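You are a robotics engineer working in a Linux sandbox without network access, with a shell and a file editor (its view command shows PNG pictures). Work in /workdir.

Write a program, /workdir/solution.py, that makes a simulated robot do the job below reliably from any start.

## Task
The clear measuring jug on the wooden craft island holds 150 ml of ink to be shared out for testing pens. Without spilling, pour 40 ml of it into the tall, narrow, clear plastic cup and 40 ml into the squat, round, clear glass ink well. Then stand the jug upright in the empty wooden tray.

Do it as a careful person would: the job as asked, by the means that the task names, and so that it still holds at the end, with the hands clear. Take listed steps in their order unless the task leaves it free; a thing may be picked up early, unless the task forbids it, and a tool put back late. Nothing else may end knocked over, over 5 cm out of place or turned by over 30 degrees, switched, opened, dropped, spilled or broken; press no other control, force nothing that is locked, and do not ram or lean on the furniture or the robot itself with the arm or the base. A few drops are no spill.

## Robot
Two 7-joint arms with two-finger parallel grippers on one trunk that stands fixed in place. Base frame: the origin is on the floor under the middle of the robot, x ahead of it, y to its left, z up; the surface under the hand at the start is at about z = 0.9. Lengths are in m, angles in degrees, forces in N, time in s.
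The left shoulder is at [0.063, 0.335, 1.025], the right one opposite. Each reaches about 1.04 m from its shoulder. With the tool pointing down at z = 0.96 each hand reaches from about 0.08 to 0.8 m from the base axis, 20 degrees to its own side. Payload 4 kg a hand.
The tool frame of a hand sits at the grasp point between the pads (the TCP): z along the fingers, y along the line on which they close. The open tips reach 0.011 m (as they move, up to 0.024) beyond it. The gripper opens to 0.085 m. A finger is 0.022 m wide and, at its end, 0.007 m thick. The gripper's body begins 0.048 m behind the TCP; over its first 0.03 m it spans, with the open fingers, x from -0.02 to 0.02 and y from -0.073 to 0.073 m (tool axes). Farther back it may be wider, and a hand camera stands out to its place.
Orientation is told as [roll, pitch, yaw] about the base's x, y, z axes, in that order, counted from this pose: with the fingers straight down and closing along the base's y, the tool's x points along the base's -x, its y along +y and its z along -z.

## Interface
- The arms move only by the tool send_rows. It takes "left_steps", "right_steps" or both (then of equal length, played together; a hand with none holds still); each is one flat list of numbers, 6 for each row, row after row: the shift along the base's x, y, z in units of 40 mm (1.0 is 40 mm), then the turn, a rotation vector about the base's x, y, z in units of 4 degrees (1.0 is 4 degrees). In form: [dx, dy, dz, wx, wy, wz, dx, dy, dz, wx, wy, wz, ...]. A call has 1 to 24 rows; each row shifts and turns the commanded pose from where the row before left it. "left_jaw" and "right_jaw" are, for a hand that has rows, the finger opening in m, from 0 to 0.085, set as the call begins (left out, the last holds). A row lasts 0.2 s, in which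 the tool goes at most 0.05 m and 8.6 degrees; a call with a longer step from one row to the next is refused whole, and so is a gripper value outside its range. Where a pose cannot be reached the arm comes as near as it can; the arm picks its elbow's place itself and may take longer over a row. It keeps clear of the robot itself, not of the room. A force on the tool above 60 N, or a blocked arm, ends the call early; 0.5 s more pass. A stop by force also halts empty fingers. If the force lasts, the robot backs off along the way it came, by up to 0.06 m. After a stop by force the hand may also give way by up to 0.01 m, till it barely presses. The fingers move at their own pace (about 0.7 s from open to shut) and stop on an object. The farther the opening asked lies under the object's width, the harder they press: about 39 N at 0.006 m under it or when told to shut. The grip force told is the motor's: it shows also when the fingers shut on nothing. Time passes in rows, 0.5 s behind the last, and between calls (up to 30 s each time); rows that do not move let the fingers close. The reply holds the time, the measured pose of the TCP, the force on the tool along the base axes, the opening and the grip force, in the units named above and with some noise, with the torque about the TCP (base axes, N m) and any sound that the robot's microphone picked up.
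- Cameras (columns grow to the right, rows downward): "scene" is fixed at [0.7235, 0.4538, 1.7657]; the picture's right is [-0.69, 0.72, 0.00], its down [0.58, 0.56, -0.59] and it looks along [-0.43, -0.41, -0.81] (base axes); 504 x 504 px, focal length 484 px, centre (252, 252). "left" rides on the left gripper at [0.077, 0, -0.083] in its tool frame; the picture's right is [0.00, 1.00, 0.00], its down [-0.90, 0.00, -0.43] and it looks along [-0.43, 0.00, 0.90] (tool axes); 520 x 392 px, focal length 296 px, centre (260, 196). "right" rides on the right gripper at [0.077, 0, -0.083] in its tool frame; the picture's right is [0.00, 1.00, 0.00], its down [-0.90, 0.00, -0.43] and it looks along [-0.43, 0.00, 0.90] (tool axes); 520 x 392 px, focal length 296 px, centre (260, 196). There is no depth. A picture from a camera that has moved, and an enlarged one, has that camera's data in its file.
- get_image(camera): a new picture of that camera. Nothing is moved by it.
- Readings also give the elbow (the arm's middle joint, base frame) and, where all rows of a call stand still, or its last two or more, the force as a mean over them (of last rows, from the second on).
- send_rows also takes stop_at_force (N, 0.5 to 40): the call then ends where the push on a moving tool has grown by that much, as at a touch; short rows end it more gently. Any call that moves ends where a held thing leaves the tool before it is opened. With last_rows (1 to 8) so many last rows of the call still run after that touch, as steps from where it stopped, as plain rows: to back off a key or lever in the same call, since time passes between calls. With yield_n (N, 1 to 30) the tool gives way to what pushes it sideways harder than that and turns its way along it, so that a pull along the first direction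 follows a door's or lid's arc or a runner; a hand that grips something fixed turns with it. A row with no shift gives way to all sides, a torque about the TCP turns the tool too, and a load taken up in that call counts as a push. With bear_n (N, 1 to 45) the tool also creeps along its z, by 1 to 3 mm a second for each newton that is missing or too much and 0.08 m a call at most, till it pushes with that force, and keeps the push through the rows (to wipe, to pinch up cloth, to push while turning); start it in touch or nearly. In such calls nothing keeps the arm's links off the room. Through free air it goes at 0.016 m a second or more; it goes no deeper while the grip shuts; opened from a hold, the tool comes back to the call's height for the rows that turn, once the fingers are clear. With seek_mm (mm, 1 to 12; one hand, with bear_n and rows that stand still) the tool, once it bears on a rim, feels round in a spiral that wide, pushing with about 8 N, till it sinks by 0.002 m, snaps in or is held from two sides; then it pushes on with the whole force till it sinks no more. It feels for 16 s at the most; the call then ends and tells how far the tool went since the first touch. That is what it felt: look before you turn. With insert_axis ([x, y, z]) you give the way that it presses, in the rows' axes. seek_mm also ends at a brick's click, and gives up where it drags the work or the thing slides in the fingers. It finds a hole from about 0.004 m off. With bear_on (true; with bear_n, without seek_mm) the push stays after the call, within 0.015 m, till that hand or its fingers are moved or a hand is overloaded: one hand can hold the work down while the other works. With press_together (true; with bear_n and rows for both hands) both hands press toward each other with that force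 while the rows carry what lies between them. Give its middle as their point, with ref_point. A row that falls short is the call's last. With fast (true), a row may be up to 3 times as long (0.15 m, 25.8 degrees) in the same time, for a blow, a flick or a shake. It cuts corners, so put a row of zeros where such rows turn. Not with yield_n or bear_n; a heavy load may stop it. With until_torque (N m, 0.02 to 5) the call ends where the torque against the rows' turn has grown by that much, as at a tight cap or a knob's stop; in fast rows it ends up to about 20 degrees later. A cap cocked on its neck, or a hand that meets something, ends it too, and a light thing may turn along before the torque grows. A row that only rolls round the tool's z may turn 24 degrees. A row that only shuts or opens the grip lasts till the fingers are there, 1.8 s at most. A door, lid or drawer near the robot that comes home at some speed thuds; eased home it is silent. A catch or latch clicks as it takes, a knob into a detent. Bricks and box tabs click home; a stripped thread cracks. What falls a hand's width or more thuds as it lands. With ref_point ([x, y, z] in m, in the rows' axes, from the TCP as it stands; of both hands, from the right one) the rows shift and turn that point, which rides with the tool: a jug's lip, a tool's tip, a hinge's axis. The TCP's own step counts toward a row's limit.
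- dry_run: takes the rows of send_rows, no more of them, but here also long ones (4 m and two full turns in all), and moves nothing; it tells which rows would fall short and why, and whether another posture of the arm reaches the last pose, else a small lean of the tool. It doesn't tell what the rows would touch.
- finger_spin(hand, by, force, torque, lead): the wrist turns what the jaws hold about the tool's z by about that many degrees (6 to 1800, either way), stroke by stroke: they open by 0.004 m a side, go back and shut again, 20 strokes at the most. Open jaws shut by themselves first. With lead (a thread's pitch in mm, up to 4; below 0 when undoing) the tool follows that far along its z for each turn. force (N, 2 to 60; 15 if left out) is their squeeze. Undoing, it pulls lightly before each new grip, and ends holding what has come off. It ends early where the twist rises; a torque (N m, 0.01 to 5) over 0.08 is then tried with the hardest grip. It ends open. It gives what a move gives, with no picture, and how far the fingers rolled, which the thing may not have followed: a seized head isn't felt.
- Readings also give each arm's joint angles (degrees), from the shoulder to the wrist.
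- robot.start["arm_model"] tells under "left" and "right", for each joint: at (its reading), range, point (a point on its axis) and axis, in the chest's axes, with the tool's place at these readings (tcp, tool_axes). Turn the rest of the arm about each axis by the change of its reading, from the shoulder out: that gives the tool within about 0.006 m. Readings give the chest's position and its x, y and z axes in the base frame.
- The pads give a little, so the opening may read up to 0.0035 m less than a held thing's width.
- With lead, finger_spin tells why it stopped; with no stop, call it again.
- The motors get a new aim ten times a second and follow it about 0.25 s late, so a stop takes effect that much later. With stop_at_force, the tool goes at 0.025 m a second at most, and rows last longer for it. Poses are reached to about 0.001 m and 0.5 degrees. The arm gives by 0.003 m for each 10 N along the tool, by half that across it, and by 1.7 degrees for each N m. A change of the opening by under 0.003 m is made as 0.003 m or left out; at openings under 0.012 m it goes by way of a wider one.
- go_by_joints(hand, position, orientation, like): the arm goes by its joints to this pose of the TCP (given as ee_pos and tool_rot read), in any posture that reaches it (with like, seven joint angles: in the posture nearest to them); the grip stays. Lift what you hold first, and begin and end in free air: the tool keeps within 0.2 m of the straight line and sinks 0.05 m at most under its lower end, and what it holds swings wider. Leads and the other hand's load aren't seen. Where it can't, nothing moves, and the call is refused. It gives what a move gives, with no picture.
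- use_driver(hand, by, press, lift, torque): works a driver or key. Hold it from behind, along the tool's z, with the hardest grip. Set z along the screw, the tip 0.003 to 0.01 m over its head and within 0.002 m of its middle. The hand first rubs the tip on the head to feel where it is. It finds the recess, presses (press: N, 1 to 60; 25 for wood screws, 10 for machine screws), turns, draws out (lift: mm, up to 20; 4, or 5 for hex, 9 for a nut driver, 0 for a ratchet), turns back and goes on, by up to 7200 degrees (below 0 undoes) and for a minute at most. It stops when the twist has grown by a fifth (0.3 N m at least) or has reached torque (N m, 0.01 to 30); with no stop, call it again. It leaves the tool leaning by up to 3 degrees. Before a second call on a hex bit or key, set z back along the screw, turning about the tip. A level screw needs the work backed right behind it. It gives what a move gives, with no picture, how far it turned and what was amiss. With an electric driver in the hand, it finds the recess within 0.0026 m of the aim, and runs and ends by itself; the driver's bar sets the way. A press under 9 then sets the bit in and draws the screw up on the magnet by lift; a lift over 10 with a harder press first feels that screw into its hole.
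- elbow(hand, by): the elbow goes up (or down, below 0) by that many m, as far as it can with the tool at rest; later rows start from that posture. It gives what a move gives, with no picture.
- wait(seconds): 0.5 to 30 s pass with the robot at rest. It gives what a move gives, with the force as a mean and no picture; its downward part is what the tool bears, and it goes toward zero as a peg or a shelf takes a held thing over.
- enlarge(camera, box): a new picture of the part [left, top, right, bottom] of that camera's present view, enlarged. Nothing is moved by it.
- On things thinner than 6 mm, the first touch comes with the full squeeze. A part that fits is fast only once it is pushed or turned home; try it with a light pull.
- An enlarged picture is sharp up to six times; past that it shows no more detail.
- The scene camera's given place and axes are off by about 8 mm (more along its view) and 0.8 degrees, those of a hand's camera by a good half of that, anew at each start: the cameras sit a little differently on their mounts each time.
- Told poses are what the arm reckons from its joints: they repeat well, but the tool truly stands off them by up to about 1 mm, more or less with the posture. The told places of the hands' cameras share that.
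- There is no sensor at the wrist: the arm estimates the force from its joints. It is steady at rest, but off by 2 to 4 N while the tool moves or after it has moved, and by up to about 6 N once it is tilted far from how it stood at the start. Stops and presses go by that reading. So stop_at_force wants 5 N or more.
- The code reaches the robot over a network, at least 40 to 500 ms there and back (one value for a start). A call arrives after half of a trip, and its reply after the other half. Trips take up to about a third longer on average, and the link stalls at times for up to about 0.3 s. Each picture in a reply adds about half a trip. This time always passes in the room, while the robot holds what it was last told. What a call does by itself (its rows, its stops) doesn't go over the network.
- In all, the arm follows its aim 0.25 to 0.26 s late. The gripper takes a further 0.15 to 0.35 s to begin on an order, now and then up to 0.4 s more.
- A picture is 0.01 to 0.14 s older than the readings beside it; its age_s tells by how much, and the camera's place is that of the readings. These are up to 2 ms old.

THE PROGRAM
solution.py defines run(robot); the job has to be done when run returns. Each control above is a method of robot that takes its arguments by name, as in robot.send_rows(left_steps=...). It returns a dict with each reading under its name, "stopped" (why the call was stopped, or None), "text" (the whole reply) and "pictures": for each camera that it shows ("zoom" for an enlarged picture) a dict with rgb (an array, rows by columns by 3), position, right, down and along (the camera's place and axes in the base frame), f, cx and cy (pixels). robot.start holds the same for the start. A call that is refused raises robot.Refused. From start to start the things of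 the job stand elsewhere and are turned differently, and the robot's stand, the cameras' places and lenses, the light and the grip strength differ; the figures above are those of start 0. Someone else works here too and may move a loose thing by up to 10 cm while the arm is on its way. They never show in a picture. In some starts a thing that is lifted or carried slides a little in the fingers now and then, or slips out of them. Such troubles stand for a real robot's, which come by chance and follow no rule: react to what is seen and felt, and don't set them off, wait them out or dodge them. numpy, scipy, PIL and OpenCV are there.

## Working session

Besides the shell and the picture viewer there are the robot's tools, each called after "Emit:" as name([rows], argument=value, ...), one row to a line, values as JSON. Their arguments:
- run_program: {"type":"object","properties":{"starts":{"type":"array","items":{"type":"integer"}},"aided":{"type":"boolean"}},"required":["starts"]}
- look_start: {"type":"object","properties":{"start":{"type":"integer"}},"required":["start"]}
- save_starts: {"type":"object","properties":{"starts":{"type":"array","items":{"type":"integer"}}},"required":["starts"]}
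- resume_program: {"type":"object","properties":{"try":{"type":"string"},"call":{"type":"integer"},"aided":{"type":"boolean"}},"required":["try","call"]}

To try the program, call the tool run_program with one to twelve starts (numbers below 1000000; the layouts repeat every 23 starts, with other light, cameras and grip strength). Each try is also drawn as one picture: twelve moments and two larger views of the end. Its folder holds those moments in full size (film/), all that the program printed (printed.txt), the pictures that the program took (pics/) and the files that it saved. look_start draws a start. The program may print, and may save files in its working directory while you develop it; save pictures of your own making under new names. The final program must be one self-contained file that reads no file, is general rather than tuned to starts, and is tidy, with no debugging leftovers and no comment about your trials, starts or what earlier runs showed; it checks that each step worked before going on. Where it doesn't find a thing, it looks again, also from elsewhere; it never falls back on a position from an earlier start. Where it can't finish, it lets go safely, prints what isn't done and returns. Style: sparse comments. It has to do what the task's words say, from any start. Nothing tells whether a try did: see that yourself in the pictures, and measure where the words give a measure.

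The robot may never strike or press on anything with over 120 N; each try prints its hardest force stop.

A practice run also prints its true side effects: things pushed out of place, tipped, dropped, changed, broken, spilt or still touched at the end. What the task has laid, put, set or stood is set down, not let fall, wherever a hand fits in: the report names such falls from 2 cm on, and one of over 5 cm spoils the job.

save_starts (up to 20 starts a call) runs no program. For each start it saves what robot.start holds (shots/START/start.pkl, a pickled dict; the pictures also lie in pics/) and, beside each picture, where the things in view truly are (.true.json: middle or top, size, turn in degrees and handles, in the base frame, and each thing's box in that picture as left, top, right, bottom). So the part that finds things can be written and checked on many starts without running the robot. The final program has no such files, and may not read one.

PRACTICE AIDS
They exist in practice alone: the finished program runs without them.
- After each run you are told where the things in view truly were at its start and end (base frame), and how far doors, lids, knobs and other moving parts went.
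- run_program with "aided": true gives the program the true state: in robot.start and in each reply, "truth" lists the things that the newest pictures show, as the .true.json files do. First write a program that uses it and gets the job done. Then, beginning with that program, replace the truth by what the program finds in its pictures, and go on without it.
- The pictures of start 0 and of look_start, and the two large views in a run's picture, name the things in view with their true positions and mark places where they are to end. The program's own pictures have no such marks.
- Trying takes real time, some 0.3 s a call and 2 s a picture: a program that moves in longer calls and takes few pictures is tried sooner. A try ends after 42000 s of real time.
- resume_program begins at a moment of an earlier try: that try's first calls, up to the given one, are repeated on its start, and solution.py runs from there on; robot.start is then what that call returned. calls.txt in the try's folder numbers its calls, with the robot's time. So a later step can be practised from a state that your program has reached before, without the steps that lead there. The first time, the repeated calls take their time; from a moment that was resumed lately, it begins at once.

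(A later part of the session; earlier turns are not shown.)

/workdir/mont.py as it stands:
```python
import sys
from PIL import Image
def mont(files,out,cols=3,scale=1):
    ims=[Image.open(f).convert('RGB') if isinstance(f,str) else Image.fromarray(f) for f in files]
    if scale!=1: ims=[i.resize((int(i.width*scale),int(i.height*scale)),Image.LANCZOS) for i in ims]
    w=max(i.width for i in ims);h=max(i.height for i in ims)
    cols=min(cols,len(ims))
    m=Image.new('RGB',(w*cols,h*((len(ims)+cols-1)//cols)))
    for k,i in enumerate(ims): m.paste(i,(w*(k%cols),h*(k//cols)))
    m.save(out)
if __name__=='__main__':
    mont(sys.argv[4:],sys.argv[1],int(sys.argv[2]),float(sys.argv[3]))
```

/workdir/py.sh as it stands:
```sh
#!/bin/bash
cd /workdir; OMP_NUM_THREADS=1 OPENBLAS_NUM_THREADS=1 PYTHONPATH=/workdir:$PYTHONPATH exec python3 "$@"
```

```bash
cd /workdir && cat src/i_job.py
```

```text
# ---------------------------------------------------------------- the job

UNKNOWN = [(0.55, y, 0.27, TABLE + 0.17) for y in (-0.45, -0.15, 0.15, 0.45)]  # the table before it has been seen
SURVEY = [(45, 62, 0.4, 0.06), (100, 48, 0.5, 0.04), (170, 58, 0.46, 0.12)]  # bearing, height, range, aim to the side


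    """Things are not as planned; the step is planned anew."""


class Job:
    def __init__(self, robot):
        self.robot, self.body = robot, Body(robot)
        self.mounts = {hand: np.zeros(6) for hand in OTHER}
        self.jug, self.cup, self.well, self.tray = self.things = Jug(), Cup(), Well(), Tray()
        self.goals = [self.cup, self.well, self.tray]
        self.clutter = UNKNOWN
        self.doser = Doser()
        self.hand = self.hold = self.state = None  # who holds the jug, how, and where it is
        self.grasped = self.slide = None  # the hold as it was taken, and how far the jug has slid since
        self.widths = []  # the grip's width at the grasp and at each measured slide
        self.retakes = 0

    def standing(self, but=()):
        """The things known to stand on the table."""
        return [t for t in self.things if t.values is not None and t not in but and not (t is self.jug and self.hand)]

    def posts(self, but=()):
        return self.clutter + [post for thing in self.standing(but) for post in thing.posts()]

    # ------------------------------------------------------------ looking

    def look(self, hand):
        return View(self.robot.get_image(camera=hand)["pictures"][hand], self.mounts[hand], hand == self.hand)

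    def zoom(self, hand, view, point, reach):
        """The part of the hand's present view that lies within reach of a point, enlarged."""
        size = np.array(view.rgb.shape[1::-1])
        half = np.clip(reach * view.scale(point) / size[1], 0.09, 0.5) * size
        middle = np.clip(view.project(point), half, size - half)
        reply = self.robot.enlarge(camera=hand, box=np.r_[middle - half, middle + half].astype(int).tolist())
        return View(reply["pictures"]["zoom"], self.mounts[hand])

    def survey(self):
        """Look the table over from several sides, true the cameras and find the things."""
        views = [View(self.robot.start["pictures"][hand], self.mounts[hand]) for hand in OTHER]
        for shift in (0, 25, -25):
            for bearing, height, distance, aside in SURVEY:
                for hand, side in SIDE.items():
                    if self.body.aim_camera(hand, np.array([0.45, side * aside, TABLE]),
                                            side * rad(bearing + shift + np.array([0, 10, -10, 20, -20])),
                                            rad([height, height + 6]), [distance, distance - 0.05], UNKNOWN):
                        views.append(self.look(hand))
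            if calibrate(views, list(self.mounts.values())) < 0.001:
                break
        else:
            raise Failed("the cameras do not agree on the table")
        self.bare = seen_from_all(views, lambda view: warmth(view) > 0.55, [0]) > 0.55
        for thing in (self.jug, self.tray, self.well, self.cup):
            if not self.pick_out(thing, views):
                self.find(thing)
        self.bare |= np.linalg.norm(REGION - self.jug.place, axis=2) < 0.095
        self.clutter = clutter(views, [post for thing in self.things for post in thing.posts()])

    def pick_out(self, thing, views, within=1.0):
        """Search the views for a thing, no farther than within from where it was."""
        others = self.standing(but=[thing]) if isinstance(thing, Vessel) else []
        allowed = post_gap(REGION, [post for other in others for post in other.posts()]) > 0.005
        if thing.values is not None:
            allowed &= np.linalg.norm(REGION - thing.place, axis=2) < within
        values, match = thing.search(views, allowed)
        self.note("search", thing, values, match)
        if match <= thing.least:
            return False
        thing.values = values
        if thing is self.jug:
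            self.find_handle()
        return True

    def look_around(self, target, attempt, reach=None):
        """Views of a place from several sides, other ones at each attempt; enlarged if reach is given."""
        hands = sorted((hand for hand in OTHER if hand != self.hand), key=lambda hand: -SIDE[hand] * target[1])
        views, posts = [], self.posts() + [(*target[:2], 0.2, TABLE + 0.15)]
        for k, bearing in enumerate((60, 90, 160)):
            hand = hands[k % len(hands)]
            bearings = SIDE[hand] * rad(bearing + (0, 25, -25, 45)[attempt] + np.array([0, 15, -15, 30, -30]))
            if self.body.aim_camera(hand, target, bearings, rad([55, 65, 45]), [0.38 + 0.04 * attempt, 0.5], posts):
                view = self.look(hand)
                views.append(self.zoom(hand, view, target, reach) if reach else view)
        return views

    def find(self, thing):
        """Look for a thing from new sides: first near where it was, then all over the table."""
        for attempt in range(4):
            near = thing.values is not None and attempt < 2
            views = self.look_around(thing.place if near else np.array([0.45, 0, TABLE]), attempt)
            if views and self.pick_out(thing, views, 0.17 if near and not attempt else 1.0):
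                return
        raise Failed(f"the {thing.name} was not found")

    def find_handle(self):
        views = []
        for attempt in range(4):
            views += self.look_around(self.jug.place + 0.08 * UP, attempt, 0.12)
            values, match = self.jug.face(views)
            self.note("search", self.jug, values, match)
            if match > 0.11 - 0.01 * attempt:
                self.jug.values = values
                return
        raise Failed("the jug's handle was not found")

    def confirm(self, thing, views):
        """Refine a thing's place; if it is not there any more, find it and plan anew."""
        values, match = thing.check(views)
        self.note("confirm", thing, values, match)
        before = thing.values
        if match > thing.sure and np.linalg.norm(values[:2] - before[:2]) < 0.007:
            thing.values = before + thing.trust * (values - before)
        elif not thing.doubts or match < thing.sure * 0.6 ** thing.doubts:
            self.retire()
            self.find(thing)
            moved = np.linalg.norm(thing.values[:2] - before[:2])
            thing.doubts = thing.doubts + 1 if moved < 0.008 else 0  # found where it was: it only shows badly
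            raise Again(f"the {thing.name} is {moved:.3f} m from where it was")

    def confirm_jug(self, hand):
        point = placed(np.array([0.04, 0, 0.09]), self.jug.values)
        self.confirm(self.jug, [self.zoom(hand, self.look(hand), point, 0.065)])

    def confirm_vessel(self, vessel, view):
        self.confirm(vessel, [self.zoom(OTHER[self.hand], view, vessel.place + 0.5 * vessel.height * UP, 0.06)])
        self.jug.amount = FULL - self.cup.amount - self.well.amount

    def check_hold(self, view):
        """Measure how the jug sits in the fingers; if it has slid, move the hand to make up for it."""
        views = [self.look(self.hand)]
        if view is not None:
            views.append(self.zoom(OTHER[self.hand], view, jug_points(self.state, JUG_BALLS[1:2])[0], 0.1))
        slide, match = measure_slide(views, self.grasped, self.body.pose(self.hand), self.slide, self.jug.amount)
        hold = slid(self.grasped, slide)
        self.note("hold", hold, slide, match)
        tolerance = 0 if len(self.widths) == 1 else 0.0025 if self.width() < self.widths[-1] - 0.0002 else 0.0055
        if match > 0.07 and swept(hold, self.hold) > tolerance:
            self.slide = slide
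            self.widths.append(self.width())
            self.doser.doubt(0.0005 if tolerance else 0.0001)
            self.set_hold(hold)
            self.move([self.state])

    def check_firm(self, view):
        self.check_hold(view)
        if self.looseness() > 2:
            raise Again("the jug has slid in the fingers")

    def note(self, *args):
        pass

    # ------------------------------------------------------------ handling the jug

    def set_hold(self, hold):
        self.hold = hold
        self.body.loads[self.hand] = (JUG_BALLS - hold.p) @ hold.R

    def width(self):
        return self.body.state[self.hand + "_grip_width"]

    def looseness(self):
        """How far the jug has slid: above 1 the grasp is not fit for another carry, above 2 for nothing."""
        if not self.hand or self.retakes <= 0:
            return 0.0
        return max((self.widths[0] - self.width()) / 0.00075, -self.slide[2] / 0.008, abs(self.slide[5]) / rad(3.2))

    def measured_state(self):
        p, R = self.body.pose(self.hand)
        axes = R @ self.hold.R.T
        return np.r_[p + axes @ (LIP - self.hold.p), np.arctan2(-axes[0, 1], axes[1, 1]), np.arctan2(axes[2, 0], axes[2, 2])]

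    def check_grip(self, stopped):
        """Raise if the jug has left the fingers or its motion was cut short."""
        if self.width() < 0.004 or "left the tool" in (stopped or ""):
            hand = self.hand
            self.let_go()
            self.rise(hand)
            self.find(self.jug)
            raise Again("the jug slipped out of the fingers")
        if stopped:
            self.state = self.measured_state()
            self.state[4] = min(self.state[4], READY_TILT)
            self.body.line(self.hand, *self.hold.tool(self.state))
            raise (Again if stopped == "out of reach" else Failed)(f"the {self.hand} arm was stopped: {stopped}")

    def move(self, states, step=0.012):
        """Take the jug to one state in a straight line, or through many, one to a row."""
        p, R = self.hold.tool(np.array(states))
        if len(states) == 1:
            self.check_grip(self.body.line(self.hand, p[0], R[0], step))
        else:
            self.check_grip(self.body.rows(self.hand, zip(p, R)))
        self.state = states[-1]

    def retire(self):
        """Lift the held jug clear of whatever stands on the table."""
        if self.hand and raised(self.state, CARRY_HEIGHT)[2] > self.state[2] + 0.005:
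            self.move([raised(self.state, CARRY_HEIGHT)], 0.02)

    def let_go(self):
        hand, state = self.hand, self.measured_state()
        self.jug.values = np.r_[jug_points(state, np.zeros((1, 3)))[0, :2], state[3]]
        self.hand = self.hold = self.state = None
        del self.body.loads[hand]
        self.body.jaw(hand, 0.028)
        p, R = self.body.aim[hand]
        self.body.line(hand, p - BACK_OFF * R[:, 2], step=0.012)
        self.body.jaw(hand, 0.085)

    def rise(self, hand):
        self.body.line(hand, self.body.aim[hand][0] + RISE * UP)

    def make_way(self, hand, postures):
        """Get the other arm out of the way of the given postures."""
        other, sweep = OTHER[hand], self.body.solid(hand, postures)
        if ball_gap(*self.body.solid(other), *sweep) < 0.05:
            self.body.stow(other, self.posts(), sweep)
        if ball_gap(*self.body.solid(other), *sweep) < 0.01:
            raise Failed(f"the {other} arm could not make way")

    def obstacles(self, hand):
        """The posts that a carry has to keep clear of, with the other arm's shoulder."""
        return self.posts(but=[self.jug]) + [(*self.body.arms[OTHER[hand]].points[1, :2], 0.06, 1.35)]

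    def legs(self, goals):
        """First legs toward the goals as (hand, leg), the best first."""
        hand = self.hand
        if not hand:
            return self.grasps(self.jug.place, self.jug.values[2], goals)
        return [(hand, leg) for leg in plan(self.body.arms[hand], self.body.joints(hand)[None], self.hold[None],
                                            self.state[None], goals, self.obstacles(hand))]

    def grasps(self, foot, yaw, goals):
        for lean in LEANS:
            found = [(hand, leg) for hand, arm in self.body.arms.items()
                     for leg in plan_grasp(arm, foot, yaw, lean, goals, self.obstacles(hand))]
            if found:
                break
        return sorted(found, key=lambda item: (-item[1].reach, item[1].cost))

    def spots(self):
        """Bare places between the arms, roomy ones near the jug first."""
        room = np.minimum(post_gap(REGION, self.posts(but=[self.jug])), CELL * ndimage.distance_transform_edt(self.bare))
        x, y, _ = np.moveaxis(REGION, -1, 0)
        way = np.linalg.norm(REGION[..., :2] - (self.state if self.hand else self.jug.place)[:2], axis=2)
        score = np.where((x > 0.37) & (x < 0.54) & (np.abs(y) < 0.32) & (room > 0.08),
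                         1 + np.minimum(room, 0.1) - 0.1 * np.abs(y) - 0.15 * way, 0)
        for _ in range(6):
            if score.max() > 0:
                place = REGION.reshape(-1, 3)[score.argmax()]
                score[np.linalg.norm(REGION - place, axis=2) < 0.06] = 0
                yield Spot(place)

    def detour(self):
        """The best carry to a spot from which a new grasp leads on to the goals, as (spot, hand, leg)."""
        best, merit = None, (0, 0)
        for spot in self.spots():
            tried = []
            for hand, leg in self.legs([spot]):
                if len(tried) < 5 and all(abs(wrap(leg.end[3] - yaw)) > 0.6 for yaw in tried):
                    tried.append(leg.end[3])
                    for _, onward in self.grasps(spot.place, leg.end[3], self.goals)[:1]:
                        if (onward.reach, -onward.cost - leg.cost) > merit:
                            best, merit = (spot, hand, leg), (onward.reach, -onward.cost - leg.cost)
                    if merit > (len(self.goals), -0.7 - 0.8 * len(self.goals)):
                        return best
        return best

    def next_leg(self):
        """The next carry: to the next goal or, if this grasp is loose or cannot get there, to a spot."""
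        direct = [(self.goals[0], hand, leg) for hand, leg in self.legs(self.goals)[:1]]
        if direct and (self.goals[0] is self.tray or self.looseness() < 1):
            return direct[0]
        detour = self.detour()
        if direct:
            self.retakes = self.retakes - 1 if detour else 0
        elif not detour:
            raise Failed(f"no way to bring the jug to the {self.goals[0].name}")
        return detour or direct[0]

    def grasp(self, hand, leg):
        body = self.body
        p, R = leg.hold.tool(leg.hold.ways_out(leg.start))
        above = body.arms[hand].solve(leg.q[None], p[1:], R[1:], 8)[0][0]
        self.make_way(hand, np.vstack([np.linspace(body.joints(hand), above, 8), leg.q]))
        if not body.swing(hand, above, self.posts()):
            body.stow(hand, self.posts())
            raise Again("the way to the jug was not free")
        body.line(hand, p[0], R[0], stop_at_force=12)
        self.confirm_jug(hand)
        state = standing(self.jug.place, self.jug.values[2])
        p, R = leg.hold.tool(state)
        aside = 0.003 * heading(state[3])
        body.line(hand, p + aside - BACK_OFF * R[:, 2], R, **{hand + "_jaw": 0.03})
        self.look(hand)
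        stopped = body.line(hand, p + aside, stop_at_force=8) or body.line(hand, p)
        self.look(hand); self.note("in", stopped)
        self.hand, self.state, self.grasped, self.slide = hand, state, leg.hold, np.zeros(6)
        self.set_hold(leg.hold)
        if stopped or not 0.005 < body.jaw(hand, 0) < 0.016:
            self.let_go()
            self.rise(hand)
            self.find(self.jug)
            raise Again("the fingers did not close on the handle")
        self.look(hand); self.note("shut", self.width())
        self.widths, self.doser = [self.width()], Doser()
        self.move([state + 0.025 * LIFT], 0.007)
        self.look(hand); self.note("lifted", self.width())
        self.jug.base = 0.0

    def carry(self, leg, hover):
        self.make_way(self.hand, leg.postures)
        for count in range(12, 90, 2):
            states = carry(self.body.arms[self.hand], self.hold[None], leg.start[None], leg.end[None], hover, leg.style[None], count)[0]
            p, R = self.hold.tool(np.vstack([leg.start, states]))
            if (np.linalg.norm(np.diff(p, axis=0), axis=1).max() < 0.035
                    and np.linalg.norm(turn_of(R[1:] @ transpose(R[:-1])), axis=1).max() < rad(8)):
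                break
        self.move(states)

    def watch(self, leg):
        """Bring the free hand's camera to the side of where the leg ends; gives its view."""
        other, yaw = OTHER[self.hand], leg.end[3]
        target = jug_points(leg.end, np.array([[-0.04, 0, 0.1]]))[0] * [1, 1, 0] + (TABLE + 0.08) * UP
        sides = np.ravel([[angle, -angle] for angle in (90, 110, 70, 130, 52)])
        if not self.body.aim_camera(other, target, yaw + rad(sides), rad([28, 38, 48]), [0.28, 0.36], self.posts(),
                                    self.body.solid(self.hand, leg.postures[15:])):
            return None
        return self.look(other)

    def put_down(self, end, leeway=0.015):
        """Lower the jug onto the state end until it bears there, and let go."""
        p, R = self.hold.tool(end)
        stopped = (self.body.line(self.hand, p + 0.006 * UP, R, stop_at_force=9)
                   or self.body.line(self.hand, p - 0.015 * UP, step=0.002, stop_at_force=6))
        self.state = self.measured_state()
        self.note("touch", stopped, self.state[2] - end[2])
        self.check_grip(None)
        if self.state[2] > end[2] + leeway:
            self.bare &= np.linalg.norm(REGION[..., :2] - jug_points(end, np.zeros((1, 3)))[0, :2], axis=2) > 0.04
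            self.retire()
            raise Again("the jug met something on its way down")
        self.let_go()

    def set_down(self, goal, leg):
        hand, view = self.hand, self.watch(leg)
        if goal is self.tray:
            self.confirm(goal, [self.look(hand)] + [view] * (view is not None))
        self.check_hold(view)
        self.put_down(goal.visit(self.body.arms[hand], leg.end[3:4], [])[0][0, 0])
        self.jug.base = goal.floor
        with suppress(Again):
            self.confirm_jug(hand)
        self.rise(hand)
        if goal is self.tray and not goal.holds(self.jug):
            raise Again("the jug is not in the tray")

    # ------------------------------------------------------------ pouring

    def fill(self, vessel, leg):
        """Pour in doses, reading the level after each."""
        view, yaw = self.watch(leg), leg.end[3]
        if view is None:
            vessel.barred.append(yaw)
            raise Again(f"the {vessel.name} cannot be watched there")
        self.confirm_vessel(vessel, view)
        self.move([pouring(vessel, yaw, READY_TILT) + 0.03 * LIFT], 0.02)
        self.check_firm(view)
        self.move([pouring(vessel, yaw, READY_TILT)])
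        self.confirm_vessel(vessel, view)
        self.doser.doubt(0.0003)
        while vessel.amount < SHARE - 2.5:
            self.check_firm(view)
            if vessel.doses > (8 if vessel.amount else 2):
                raise Failed(f"the level in the {vessel.name} does not rise as it should")
            held, width = self.jug.amount, self.width()
            top = self.doser.choose(held, SHARE - vessel.amount)
            vessel.doses += 1
            self.move(pouring(vessel, yaw, dose_tilts(top)))
            self.robot.wait(seconds=1)
            self.confirm_vessel(vessel, view)
            self.note("dose", vessel, top, held)
            if self.width() > width - 0.0005:
                self.doser.learn(held, top, held - self.jug.amount)

    # ------------------------------------------------------------ the whole

    def step(self):
        goal, hand, leg = self.next_leg()
        self.note("leg", goal, hand, leg)
        if not self.hand:
            self.grasp(hand, leg)
            return
        self.carry(leg, goal.hover)
        if isinstance(goal, Vessel):
            self.fill(goal, leg)
        else:
            self.set_down(goal, leg)
        if goal is self.goals[0]:
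            self.goals.pop(0)

    def work(self):
        self.survey()
        for _ in range(36):
            try:
                self.step()
            except Again as news:
                print(f"Planning anew: {news}.")
            if not self.goals:
                return
        raise Failed("too many setbacks")

    def leave(self):
        """Stand the jug somewhere safe if it is still held, and take the hands away."""
        for goal in [self.tray, *self.spots()] if self.hand else []:
            with suppress(Again, Failed, self.robot.Refused):
                for _, leg in self.legs([goal])[:1] if self.hand else []:
                    self.carry(leg, goal.hover)
                    self.put_down(leg.end, 0.03)
        for hand in OTHER:
            if hand != self.hand:
                self.body.stow(hand, self.posts())


def run(robot):
    job = Job(robot)
    try:
        job.work()
    except (Failed, robot.Refused) as trouble:
        print(f"Stopped: {trouble}.")
    job.leave()
    print(f"The cup holds {job.cup.amount:.0f} ml and the ink well {job.well.amount:.0f} ml.")
    for goal in job.goals:
        print("Not done:", "standing the jug in the tray." if goal is job.tray else f"filling the {goal.name}.")
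    if job.hand:
        print(f"No safe place was within reach, so the {job.hand} hand still holds the jug.")
```

```bash
cd /workdir && cat dev.py devjob.py lab.py ed.py; cat tmp/th.py; ls runs | tail -30
```

```text
import pickle as _pk, time as _time
class Logged:
    def __init__(s,robot):
        s._r=robot; s.start=robot.start; s.Refused=robot.Refused; s.log=[('start',{},robot.start)]; s.tag=''; s.t0=_time.time()
    def __getattr__(s,n):
        f=getattr(s._r,n)
        def g(**k):
            t=_time.time(); r=f(**k); r['_real']=_time.time()-t; s.log.append((n+':'+str(s.tag),k,r)); return r
        return g
    def save(s): _pk.dump(s.log,open('log.pkl','wb'))
import os, traceback
NAMES={'jug':'measuring jug','cup':'pen cup','ink well':'ink well','tray':'finished work tray'}
def _tv(T,th):
    t=T.get(NAMES[th.name])
    if t is None: return None
    y=rad(t['yaw']); c=np.array(t['centre'])-(.0135*heading(y) if th.name=='jug' else 0); return np.r_[c[:2],y]
def _err(x,T,th):
    tv=_tv(T,th)
    if x is None or tv is None: return '-'
    d=x-tv; per={'jug':360,'cup':90,'ink well':1e-9,'tray':180}[th.name]
    return '%.0f,%.0f,%.0f'%(d[0]*1000,d[1]*1000,(np.degrees(d[2])+per/2)%per-per/2)
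def true_hold(T,tool):
    t=T['measuring jug']; c=np.array(t['centre']); h=np.array(t['handles'][0]); return c,h,t['tilt']
class Dev(Job):
    def truth(s):
        T={}
        for e in s.robot.log:
            for t in e[2].get('truth',[]): T[t['name']]=t
        return T
    def note(s,kind,*a):
        T=s.truth(); t=s.body.state['time_s']; r=s.robot
        rec=dict(hand=s.hand,hold=None if s.hold is None else (s.hold.p,s.hold.R),state=s.state,amount=s.jug.amount,mounts={h:m.copy() for h,m in s.mounts.items()},
                 values={th.name:th.values for th in s.things},bias=float(1e4*s.doser.belief@s.doser.heads/s.doser.belief.sum()),slide=s.slide,grasped=None if s.grasped is None else (s.grasped.p,s.grasped.R),vamount={th.name:th.amount for th in (s.cup,s.well)})
        if kind in('search','confirm'): txt='%s %s m%.2f'%(a[0].name[-4:],_err(a[1],T,a[0]),a[2]); rec.update(name=a[0].name,x=a[1])
        elif kind=='hold':
            p,R=s.body.pose(s.hand); A=R@a[0].R.T; c=p+A@(np.array([.0135,0,.0725])-a[0].p); j=T.get('measuring jug')
            txt='z%.0f p%.1f y%.1f m%.2f tilt %.1f'%(a[1][2]*1e3,*np.degrees(a[1][4:6]),a[2],np.degrees(np.arccos(A[2,2])))
            if j: txt+='/%d e%s%s'%(j['tilt'],((c-j['centre'])@A*1000).round().astype(int),((p+A@(np.array([.0935,0,.08])-a[0].p)-j['handles'][0])@A*1000).round().astype(int))
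            txt+=' w%.1f'%(1000*s.body.state[s.hand+'_grip_width']); rec.update(new=(a[0].p,a[0].R),V=a[1],match=a[2])
        elif kind=='dose': txt='%.2f V%.0f +%.1f now %.1f b%.0f'%(np.degrees(a[1]),a[2],a[2]-s.jug.amount,a[0].amount,rec['bias']); rec.update(name=a[0].name,top=a[1],held=a[2],now=a[0].amount)
        elif kind=='leg': txt='%s %s r%d c%.1f'%(a[0].name[-4:],a[1],a[2].reach,a[2].cost)
        else: txt=' '.join(str(x.round(4) if hasattr(x,'round') else x)[:50] for x in a)
        r.log.append(('note:'+kind,rec,{})); s.out.write('%.0f %s %s\n'%(t,kind,txt)); s.out.flush()
def run(robot):
    r=Logged(robot); n=int(os.getcwd().split('start')[-1]); 
    if 'vary' in globals(): vary(n)
    j=Dev(r); j.out=open('notes.txt','w')
    try:
        try: j.work()
        except (Failed,robot.Refused) as e: print('STOPPED',e); j.out.write(traceback.format_exc())
        j.leave(); print('left',[g.name for g in j.goals],round(j.cup.amount,1),round(j.well.amount,1))
    except Exception: print(traceback.format_exc().strip().split("\n")[-1][-150:]); j.out.write(traceback.format_exc())
    finally: print(j.body.state['time_s']); r.save()
import glob,pickle,time,os,sys
for f in sorted(glob.glob('/workdir/src/*.py')): exec(compile(open(f).read(),f,'exec'))
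from mont import mont
np.set_printoptions(linewidth=200,suppress=True,precision=3)
def load(run):
    L=pickle.load(open(run+'/log.pkl','rb')); M={h:np.zeros(6) for h in OTHER}; V=[]; T={}; st=L[0][2]
    for tag,k,r in L:
        if 'left_ee_pos' in r: st=r
        for t in r.get('truth',[]): T[t['name']]=t
        for c,p in r.get('pictures',{}).items():
            h=k['camera'] if c=='zoom' else c
            if h=='scene': continue
            v=View(p,M[h]); v.tag=tag.split(':')[-1]; v.hand=h; v.zoom=c=='zoom'; v.truth=dict(T); v.state=st; V.append(v)
    if os.path.exists(run+'/mount.pkl'):
        for h,m in pickle.load(open(run+'/mount.pkl','rb')).items(): M[h][:]=m
    return V,M
def survey(V): return [v for v in V if not v.zoom and v.tag in('start','s0','s1','s2')]
def jugtruth(T):
    j=T['measuring jug']; yaw=rad(j['yaw']); J=np.array(j['centre'])-.0135*heading(yaw); J[2]=TABLE; return J,yaw
RUNS=sorted(glob.glob('runs/011_*'))
def draw(v,P,lines=None,im=None,col=(255,0,0),k=2,dots=False):
    if im is None: im=cv2.resize(v.rgb,None,fx=k,fy=k,interpolation=cv2.INTER_CUBIC)
    a,b,s,_=trace(v,P,lines); u=v.project(P); u=u[a]*(1-s)+u[b]*s
    for p in (v.project(P) if dots else u[::2]): cv2.circle(im,tuple(np.clip(((p+.5)*k-.5)*16,-1e6,1e6).astype(int).tolist()),16,col,-1,cv2.LINE_AA,4)
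    return im
def plane(v,origin,ax,ay,w,h,res=.00025):
    g=origin+np.arange(0,w,res)[None,:,None]*ax+np.arange(0,h,res)[:,None,None]*ay
    return sample(v.rgb,v.project(g))
NAMES={'jug':'measuring jug','cup':'pen cup','ink well':'ink well','tray':'finished work tray'}
def true_values(T,th):
    if th.name=='jug': J,y=jugtruth(T); return np.r_[J[:2],y]
    t=T[NAMES[th.name]]; return np.r_[t['centre'][:2],rad(t['yaw'])]
def err(x,T,th):
    if x is None: return 'none'
    d=x-true_values(T,th); per={'jug':360,'cup':90,'ink well':1e-9,'tray':180}[th.name]
    return '%5.1f %5.1f %4.0f'%(d[0]*1000,d[1]*1000,(np.degrees(d[2])+per/2)%per-per/2)
def events(run):
    """notes with the views taken since the previous note"""
    L=pickle.load(open(run+'/log.pkl','rb')); M={h:np.zeros(6) for h in OTHER}; T={}; st=L[0][2]; out=[]; V=[]; ALL=[]
    for tag,k,r in L:
        if tag.startswith('note'):
            for h in M: M[h][:]=k['mounts'][h]
            e=type('E',(),{})(); e.__dict__.update(k); e.kind=tag[5:]; e.views=V; e.all=list(ALL); e.truth=dict(T); e.st=st; e.run=run; e.start=L[0][2]; V=[]
            if e.hand:
                e.tool=(np.array(st[e.hand+'_ee_pos']),Rotation.from_euler('xyz',st[e.hand+'_tool_rot'],degrees=True).as_matrix()@TOOL_ZERO); e.H=Hold(*e.hold)
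            out.append(e); continue
        if 'left_ee_pos' in r: st=r
        for t in r.get('truth',[]): T[t['name']]=t
        for c,p in r.get('pictures',{}).items():
            h=k['camera'] if c=='zoom' else c
            if h=='scene': continue
            v=View(p,M[h],st[h+'_grip_width']<.04); v.hand=h; v.zoom=c=='zoom'; V.append(v); ALL.append(v)
    return out
def drawjug(v,tool,h,a,k=1):
    A=tool[1]@h.R.T; im=None
    for cc,l,_ in JUG_LINES+[(ink_in_jug(A[2],a),None,0)]: im=draw(v,tool[0]+(cc-h.p)@A.T,l,im,k=k,col=(0,255,0))
    return im
def nominal(e):
    k=int(e.H.R[0,1]*HOLDS.R[0,0,1]<0); n=int(e.run.split('start')[-1]); p=GRIP.copy()
    if '012_' in e.run: p[2]=.118 if n%2 else .127
    return Hold(p,HOLDS.R[k])
def holderr(e,h):
    p,R=e.tool; A=R@h.R.T; j=e.truth['measuring jug']
    c=p+A@(np.array([.0135,0,.0725])-h.p)-j['centre']; g=p+A@(np.array([.0935,0,.08])-h.p)-j['handles'][0]
    return np.r_[c@A*1000,g@A*1000,np.degrees(np.arccos(A[2,2]))-j['tilt']]
def truehold(e):
    h0=nominal(e)
    def H(x): B=Rotation.from_rotvec(-x[3:]).as_matrix(); return Hold(h0.p-B@x[:3],B@h0.R)
    r=least_squares(lambda x:np.r_[holderr(e,H(x)),x[:3]*[200,500,30],x[3:]*3],np.zeros(6)); return H(r.x),np.r_[r.x[:3]*1000,np.degrees(r.x[3:])]
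def cached(f):
    D=pickle.load(open(f,'rb'))
    for d in D:
        v=View.__new__(View); v.__dict__.update(d['view']); v.log=np.log(v.rgb.astype(np.float32)+12); d['view']=v
    return D
def upright(v,place,im=None,w=.07,h=.1,res=.00027,z0=-.015):
    a=unit((place-v.eye)*[1,1,0]); r=np.cross(a,UP); d=unit(place+.02*UP-v.eye); u=np.cross(r,d)
    g=place+(np.arange(0,w,res)-w/2)[None,:,None]*r+(np.arange(0,h,res)[::-1]+z0-.005)[:,None,None]*u
    return sample(v.rgb if im is None else im,v.project(g))
def trueslide(e,g):
    r=least_squares(lambda x:np.r_[holderr(e,slid(g,x))*[1,1,1,1,1,1,.7],x*[300,1500,20,20,3,1]],np.zeros(6)); return r.x
def fmt(s): return '%s %s'%((np.array(s[:3])*1e3).round(1),np.degrees(s[3:6]).round(1))
def sub(f,a,b,new):
    s=open(f).read(); i=s.index(a); j=len(s) if b is None else s.index(b,i)
    open(f,'w').write(s[:i]+new+s[j:])
def rep(f,a,b):
    s=open(f).read(); assert s.count(a)==1,(f,a,s.count(a)); open(f,'w').write(s.replace(a,b))
from lab import *
import multiprocessing as mp
def tres(e,h):
    p,R=e.tool; A=R@h.R.T; j=e.truth['measuring jug']; half=np.abs(A[2])@[.0865,.06,.0725]
    return np.r_[holderr(e,h)*[1,1,1,1,1,1,1], (half-np.diff(j['foot_top_z'])[0]/2)*1500, np.degrees(wrap(np.arctan2(A[1,0],A[0,0])-rad(j['yaw'])))]
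def tslides(e,g):
    return [least_squares(lambda x:np.r_[tres(e,slid(g,x)),x*[1000,10,20,2,10,2]],[0,0,0,r,0,0]).x for r in(-.1,.1)]
def build(runs):
    S=[]
    for run in runs:
        for e in events(run):
            if e.kind=='hold':
                g=Hold(*e.grasped); own=[v for v in e.views if v.hand==e.hand][-1:]; oth=[v for v in e.views if v.hand!=e.hand and v.zoom][-1:]
                if oth and e.views[-1] is not oth[0]: oth=[]
                for v in own+oth: v.mount=v.mount.copy()
                A=e.tool[1]@g.R.T; b=(oth[0].eye-e.tool[0])@spin(UP,np.arctan2(A[1,0],A[0,0]))+[.1,0,0] if oth else [np.nan]*3
                S.append(dict(run=run[5:8]+run[-3:],g=g,tool=e.tool,V=e.amount,views=own+oth,true=tslides(e,g),tilt=np.arccos(A[2,2]),w=e.st[e.hand+'_grip_width'],bear=np.degrees(np.arctan2(b[1],b[0]))))
    return S
def lip(d,s): h=slid(d['g'],s); return ((LIP-h.p)@h.R)@d['g'].R.T
def score(S,R,show=0):
    A=[]
    for d,r in zip(S,R):
        t=min(d['true'],key=lambda t:abs(t[3]-r[0][3])); a=np.r_[(lip(d,r[0])-lip(d,t))*1e3,(r[0]-t)[1]*1e3,np.degrees((r[0]-t)[3:6])]; A.append(a)
        if show and np.abs(a[:4]).max()>show: print(d['run'],'t%.0f b%.0f'%(np.degrees(d['tilt']),d['bear']),fmt(t),'|',fmt(r[0]),'m%.2f'%r[1],a[:3].round(0))
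    A=np.array(A); print('rms',np.sqrt((A**2).mean(0)).round(1),'max',np.abs(A).max(0).round(1),'mean',A.mean(0).round(1)); return A
S=build(sorted(glob.glob('runs/017_*')+glob.glob('runs/018_*')))
if __name__=='__main__':
    last=None
    for d in S:
        t=d['true'][1]; sg=np.sign(d['g'].R[1,2])
        if d['run']!=last: print('\n',d['run'],'side%d'%sg,end=' '); last=d['run']
        print('[y%.0f z%.0f r%.0f p%.1f t%.1f]'%(t[1]*1e3*sg,t[2]*1e3,*np.degrees(t[3:])),end='')
015_start289
015_start290
015_start291
015_start292
015_start293
015_start294
015_start295
015_start296
015_start297
015_start298
016_start289
016_start290
016_start293
016_start294
016_start296
016_start297
016_start298
016_start300
016_start301
016_start302
016_start303
016_start304
017_start289
017_start290
017_start293
017_start294
017_start297
017_start298
017_start300
017_start304
```

```bash
cd /workdir && cat mock.py; cat tmp/t3.py; cat tmp/t4.py
```

```text
from lab import *
import json,multiprocessing as mp,traceback,io,contextlib
def layout(s):
    T={}
    for c in ['scene','left','right']:
        for t in json.load(open(f'shots/{s}/pics/000_{c}.true.json'))['things']: T.setdefault(t['name'],t)
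    return T,pickle.load(open(f'shots/{s}/start.pkl','rb'))
def where(): return '>'.join(f.name for f in traceback.extract_stack() if '/src/' in f.filename and f.name not in('work','step','rows','line'))
def measure_slide(v,g,t,s,a): return s,.2
import lab; lab.measure_slide=measure_slide
class Fake:
    class Refused(Exception): pass
    def __init__(s,st):
        s.start=st; s.arms={h:Arm(st,h) for h in OTHER}; s.q={h:rad(st[h+'_joint angles']) for h in OTHER}; s.w={h:.085 for h in OTHER}; s.t=0; s.warn=[]; s.job=None; s.narrow=0
        s.aim={h:s.arms[h].forward(s.q[h])[:2] for h in OTHER}
    def reply(s,text='',stopped=None):
        r=dict(stopped=stopped,text=text,time_s=s.t)
        for h in OTHER:
            p,R,_,_=s.arms[h].forward(s.q[h]); r[h+'_ee_pos']=p; r[h+'_tool_rot']=Rotation.from_matrix(R@TOOL_ZERO).as_euler('xyz',degrees=True); r[h+'_joint angles']=np.degrees(s.q[h]); r[h+'_grip_width']=s.w[h]-s.narrow*(s.w[h]<.05)
        return r
    def clash(s,h,what):
        j=s.job; b=s.arms[h].balls(s.q[h]); o=OTHER[h]
        g=ball_gap(b,ARM_RADII,*j.body.solid(o,s.q[o])); 
        if g<0: s.warn.append('%s arm-arm %.3f'%(what,g))
        g=room_gap(b,j.true_posts(jug=what=='joints' and not j.hand))
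        if g<-.003: s.warn.append('%s room %s %.3f'%(what,where(),g))
    def send_rows(s,**k):
        h='left' if 'left_steps' in k else 'right'; p,R=s.aim[h]; text=''; s.t+=1
        if h+'_jaw' in k: s.w[h]=max(k[h+'_jaw'],.009); s.narrow=0
        for r in np.reshape(k[h+'_steps'],(-1,6)):
            if np.linalg.norm(r[:3])*.04>.05 or np.linalg.norm(r[3:])*4>8.6: raise s.Refused('row too long')
            p=p+r[:3]*.04; R=Rotation.from_rotvec(r[3:]*rad(4)).as_matrix()@R; s.t+=.2
            q,miss=s.arms[h].solve(s.q[h][None],p[None],R[None],4); s.q[h]=q[0]; s.clash(h,'rows')
            if miss[0]>.004: text='out of reach'
            j=s.job
            if j.hand==h:
                A=R@j.hold.R.T; skin=p+(JUG_SKIN-j.hold.p)@A.T
                if skin[:,2].min()<TABLE+j.floor_at(skin[:12].mean(0))+.0005 and k.get('stop_at_force'): s.aim[h]=p,R; return s.reply('','touch')
                g=post_gap(skin,j.true_posts(jug=False,tray=False)).min()
                if g<.002: s.warn.append('jug gap %.3f'%g)
        s.aim[h]=s.arms[h].forward(s.q[h])[:2] if text else (p,R)
        if text: s.warn.append('reach %s slack%.0f %.3f'%(where(),np.degrees(s.arms[h].slack(s.q[h])),-miss[0]))
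        if s.job.hand==h and len(k[h+'_steps'])>60 and s.job.rng.random()<s.job.pslide: pass
        return s.reply(text)
    def go_by_joints(s,hand,position,orientation,like):
        q0=s.q[hand]; s.t+=1+np.abs(rad(like)-q0).max()/.8
        for q in np.linspace(q0,rad(like),8): s.q[hand]=q; s.clash(hand,'joints')
        s.aim[hand]=s.arms[hand].forward(s.q[hand])[:2]; return s.reply()
    def wait(s,seconds): s.t+=seconds
class Mock(Job):
    def true_posts(s,jug=True,tray=True):
        out=[]
        for t in s.things:
            if (t is s.jug and not jug) or (t is s.tray and not tray) or (t.name in s.moved and s.moved[t.name]=='unseen'): continue
            if t.values is not None: out+=t.posts()
        return out+s.tall
    def floor_at(s,p): return .011 if (np.abs((p-s.tray.place)@spin(UP,s.tray.values[2]))[:2]<[.13,.1]).all() else 0
    def look(s,hand): s.robot.t+=.5; return 1
    def zoom(s,*a): return 1
    def survey(s):
        for bearing, height, distance, aside in SURVEY:
            for hand, side in SIDE.items():
                if not s.body.aim_camera(hand, np.array([0.45, side * aside, TABLE]), side * rad(bearing + np.array([0, 10, -10, 20, -20])), rad([height, height + 6]), [distance, distance - 0.05], UNKNOWN): s.log.append('nosurvey')
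        for t in s.things: t.values=s.true[t.name].copy()
        if not s.look_around(s.jug.place+.08*UP,0,.12): s.log.append('nohandleview')
        s.clutter=s.tall; s.bare&=np.linalg.norm(REGION-s.jug.place,axis=2)>.12; s.bare|=np.linalg.norm(REGION-s.jug.place,axis=2)<.095
    def confirm(s,thing,views):
        if thing.name==s.mover and thing.name not in s.moved:
            s.moved[thing.name]='seen'
            for _ in range(200):
                v=thing.values+np.r_[s.rng.uniform(.05,.1)*heading(s.rng.uniform(0,6.3))[:2],0]; old=thing.values; thing.values=v; mine=thing.posts(); thing.values=old
                if v[0]>.28 and min(post_gap(np.array([x,y,TABLE]),s.posts(but=[thing]))-r for x,y,r,_ in mine)>.012: break
            else: return
            s.retire()
            if not s.look_around(thing.place,0): s.log.append('noview')
            thing.values=v
            if thing is s.jug: s.look_around(s.jug.place+.08*UP,0,.12)
            raise Again('moved')
        if isinstance(thing,Vessel): thing.amount=[0,19,31,40][thing.doses]
    def check_hold(s,view):
        if view is None: s.log.append('noside')
    def note(s,kind,*a):
        if kind=='leg':
            s.log.append('%s%s%d'%(a[0].name.split()[-1],a[1][0].upper() if not s.hand else '',a[2].reach))
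            if isinstance(a[0],Spot) and s.hand:
                d=(a[0].place-s.swab[0])@spin(UP,s.swab[1]); g=np.hypot(max(abs(d[0])-.074,0),d[1])
                if g<.052: s.log.append('ONSWAB')
LAY=[layout(k) for k in range(23)]
def sample_layout(n,rng):
    T,st=LAY[n%23]; true={t.name:true_values(T,t) for t in(Jug(),Cup(),Well(),Tray())}
    tall=[(*T[k]['centre'][:2],.045,TABLE+.17) for k in('paste dispenser','paste pot') if k in T]
    if n>=46:
        while 1:
            th=Jug(),Cup(),Well(),Tray(); src=LAY[n%23][0]
            for t in th: t.values=true[t.name]+np.r_[rng.normal(0,.04,2),rng.normal(0,.1) if t.name=='tray' else rng.uniform(-3,3)]
            if all(min(post_gap(np.array([x,y,TABLE]),[p for o in th if o is not t for p in o.posts()]+tall)-r for x,y,r,_ in t.posts())>.025 and .28<t.values[0]<.64 for t in th): break
        true={t.name:t.values for t in th}
    return T,st,true,tall
def one(n):
    rng=np.random.default_rng(n); T,st,true,tall=sample_layout(n,rng); r=Fake(st); j=Mock(r); r.job=j; j.true=true; j.tall=tall; j.rng=rng; j.log=[]; j.moved={}
    j.mover=rng.choice(['jug','cup','ink well','tray','','']) if n>=23 else ''; j.pslide=rng.choice([0,.25]) if n>=23 else 0
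    sw=T.get('ink swab',dict(centre=[.65,.13,.9],yaw=90)); j.swab=np.array(sw['centre']),rad(sw['yaw']); bare=(REGION[...,0]>.22)&(REGION[...,0]<.68)
    c=T.get('swatch card',dict(centre=[.7,0,.9],yaw=0)); bare&=~(np.abs((REGION-c['centre'])@spin(UP,rad(c['yaw'])))[...,:2]<[.03,.05]).all(-1); j.bare=bare; t=time.process_time(); end='ok'
    out=io.StringIO()
    try:
        with contextlib.redirect_stdout(out):
            try: j.work()
            except (Failed,r.Refused) as e: end='FAILED %s'%e
            j.leave()
    except Exception: end='CRASH '+traceback.format_exc()[-400:]
    w={}
    for x in r.warn: k=x.rsplit(' ',1)[0] if x!='reach' else x; w[k]=min(w.get(k,9),float(x.split()[-1]) if x!='reach' else 0)
    return n,end,'%s %s mv:%s t%.0f cpu%.0f %s %s'%(end,' '.join(j.log),''.join(j.moved)[:4],r.t,time.process_time()-t,w or '',[l[15:50] for l in out.getvalue().split('\n') if l and 'moved' not in l and 'slid' not in l] or '')
if __name__=='__main__':
    ns=eval(sys.argv[1]); quiet=len(sys.argv)>2; bad=0
    with mp.Pool(2) as p:
        for n,end,txt in p.imap(one,ns):
            bad+=end!='ok'
            if not quiet or end!='ok' or '{' in txt or 'no' in txt or '[' in txt or 'SWAB' in txt: print(n,txt,flush=True)
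    print('failed',bad,'of',len(ns))
from lab import *
def tslide(e,g):
    r=least_squares(lambda x:np.r_[holderr(e,slid(g,x))*[1,1,1,1,1,1,.7],x*[1000,30,20,5,2,2]],np.zeros(6)); return r.x
if __name__=='__main__':
  for run in sorted(glob.glob('runs/%s_*'%sys.argv[1])):
    if len(sys.argv)>2 and run[-3:] not in sys.argv[2:]: continue
    E=events(run); out=[]; last=None
    for e in E:
        if e.kind in('shut','lifted','hold') and e.hand:
            g=Hold(*e.grasped); s=tslide(e,g); w=e.st[e.hand+'_grip_width']*1000
            if e.kind=='shut': out.append('lean%.0f F%.0f'%(np.degrees(np.arcsin(-g.R[2,2])),e.st[e.hand+'_grip_force'])); sg=np.sign(g.R[1,2])
            v=np.r_[s[1]*1e3*sg,s[2]*1e3,np.degrees(s[3:])]
            if last is None or np.abs(v-last).max()>1.5 or e.kind!='hold':
                txt='%s y%.0f z%.0f r%.0f p%.1f t%.1f w%.1f'%(e.kind[0],*v,w)
                if e.kind=='hold':
                    H=Hold(*e.new); d=((LIP-H.p)@H.R-(LIP-slid(g,s).p)@slid(g,s).R)@g.R.T; txt+=' e%s'%(d*1e3).round().astype(int)
                out.append(txt); last=v
        elif e.kind=='dose': out.append('(%.0f)'%(e.held-e.amount))
    print(run[-3:],'; '.join(out))
from lab import *
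E=events('runs/017_start'+sys.argv[1]); ims=[]
for e in E:
    if e.kind=='confirm' and e.name=='jug' and not ims: ims+=[v.rgb for v in e.views[-2:]]
    if e.kind=='in': ims+=[v.rgb for v in e.views]
    if e.kind=='lifted': ims.append(e.views[0].rgb)
H=[e for e in E if e.kind=='hold']
for k in eval(sys.argv[2]):
    e=H[k]; h=Hold(*e.new); ims+=[drawjug(v,e.tool,h,e.amount) for v in e.views[-2:]]
ims=[cv2.resize(i,(520,392)) for i in ims]; ims+=[ims[0]*0]*(-len(ims)%3)
cv2.imwrite('tmp/a.png',np.vstack([np.hstack(ims[k:k+3]) for k in range(0,len(ims),3)])[...,::-1])
```

```bash
cd /workdir && ./py.sh tmp/t4.py 300 "[0,3,6,8]" && cat runs/017_start300/notes.txt | cut -c1-150; cat runs/017_start304/notes.txt | cut -c1-150 | tail -22
```

```text
42 search jug -0,4,86 m0.37
68 search jug -1,1,1 m0.21
68 search tray 1,1,0 m0.56
68 search well 0,2,0 m0.42
68 search cup -1,-0,1 m0.38
68 leg cup left r3 c3.4
94 confirm jug -1,2,-0 m0.18
102 in None
104 shut 0.0104
107 lifted 0.0104
107 leg cup left r3 c2.4
124 confirm cup 0,1,1 m0.23
127 hold z2 p0.1 y1.3 m0.15 tilt 49.9/49 e[-1  1  1][-1  3  3] w10.4
132 confirm cup 0,1,1 m0.23
132 hold z2 p0.0 y1.3 m0.15 tilt 50.2/49 e[0 1 1][-1  3  3] w10.4
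139 confirm cup 0,2,0 m0.33
139 dose 72.20 V150 +13.5 now 13.5 b81
139 hold z3 p-0.5 y1.4 m0.15 tilt 50.7/49 e[0 0 0][-1  3  3] w10.4
149 confirm cup 0,2,0 m0.34
149 dose 73.70 V136 +14.5 now 28.0 b92
149 hold z1 p0.7 y2.4 m0.16 tilt 49.4/49 e[0 0 1][0 4 2] w10.4
158 confirm cup -0,1,1 m0.41
158 dose 74.20 V122 +19.7 now 47.7 b96
158 leg well left r2 c0.3
173 confirm well 1,3,-0 m0.21
176 hold z5 p-0.6 y1.7 m0.10 tilt 50.7/51 e[ 0 -2  2][-1  2  2] w9.7
180 confirm well 1,3,0 m0.21
180 hold z7 p0.7 y1.9 m0.10 tilt 49.5/51 e[-3 -5  6][-2 -1  5] w9.7
188 confirm well 1,2,0 m0.47
188 dose 77.15 V102 +24.3 now 24.3 b96
188 hold z1 p0.8 y0.8 m0.14 tilt 50.1/51 e[-1 -4  0][-1  0 -1] w9.7
199 confirm well 1,2,-0 m0.49
199 dose 76.20 V78 +8.3 now 32.6 b83
199 hold z3 p-0.6 y-0.7 m0.17 tilt 51.4/51 e[0 0 1][0 1 1] w9.7
209 confirm well 1,2,-0 m0.46
209 dose 76.95 V70 +2.4 now 35.0 b78
209 hold z4 p-1.0 y-0.9 m0.17 tilt 50.5/50 e[-1 -1  1][-1  0  2] w9.7
219 confirm well 1,2,-0 m0.46
219 dose 77.20 V67 +2.7 now 37.7 b90
219 leg tray left r1 c1.5
232 confirm tray 0,-1,1 m0.32
232 hold z2 p-0.7 y-0.8 m0.21 tilt 0.7/1 e[-1  0  1][-1  2  1] w9.7
240 touch stopped in row 10 (left hand): the force on the to -0.001
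246 confirm jug 0,2,-2 m0.10
266 search jug 1,1,166 m0.34
280 search jug 2,-3,-3 m0.12
125 dose 72.95 V115 +5.1 now 40.3 b90
125 leg well left r2 c1.7
138 confirm well 1,2,0 m0.19
140 hold z-0 p0.7 y1.1 m0.20 tilt 49.1/50 e[-1  2  1][-1  2  0] w10.0
142 confirm well 1,2,0 m0.19
142 hold z5 p-1.4 y0.6 m0.19 tilt 51.2/50 e[ 0 -1  2][ 0 -1  5] w10.0
148 confirm well 1,2,-0 m0.51
148 dose 76.05 V110 +16.6 now 16.6 b89
148 hold z6 p-1.5 y0.6 m0.19 tilt 51.4/50 e[ 0 -1  3][ 0 -1  6] w10.0
156 confirm well 1,2,-0 m0.50
156 dose 77.10 V93 +12.9 now 29.5 b94
156 hold z5 p-1.3 y0.8 m0.18 tilt 51.2/50 e[ 0 -1  3][ 0 -1  5] w10.0
164 confirm well 1,2,-0 m0.49
164 dose 77.70 V80 +9.0 now 38.5 b96
164 leg tray left r1 c0.2
176 confirm tray 1,2,0 m0.33
176 hold z-0 p0.7 y1.1 m0.24 tilt 1.9/3 e[0 2 1][0 2 0] w10.0
182 touch stopped in row 8 (left hand): the force on the too 0.0028
188 confirm jug -1,9,-5 m0.05
206 search jug -0,1,-20 m0.19
218 search jug -1,1,-19 m0.35
238 search jug -0,-1,1 m0.15
```

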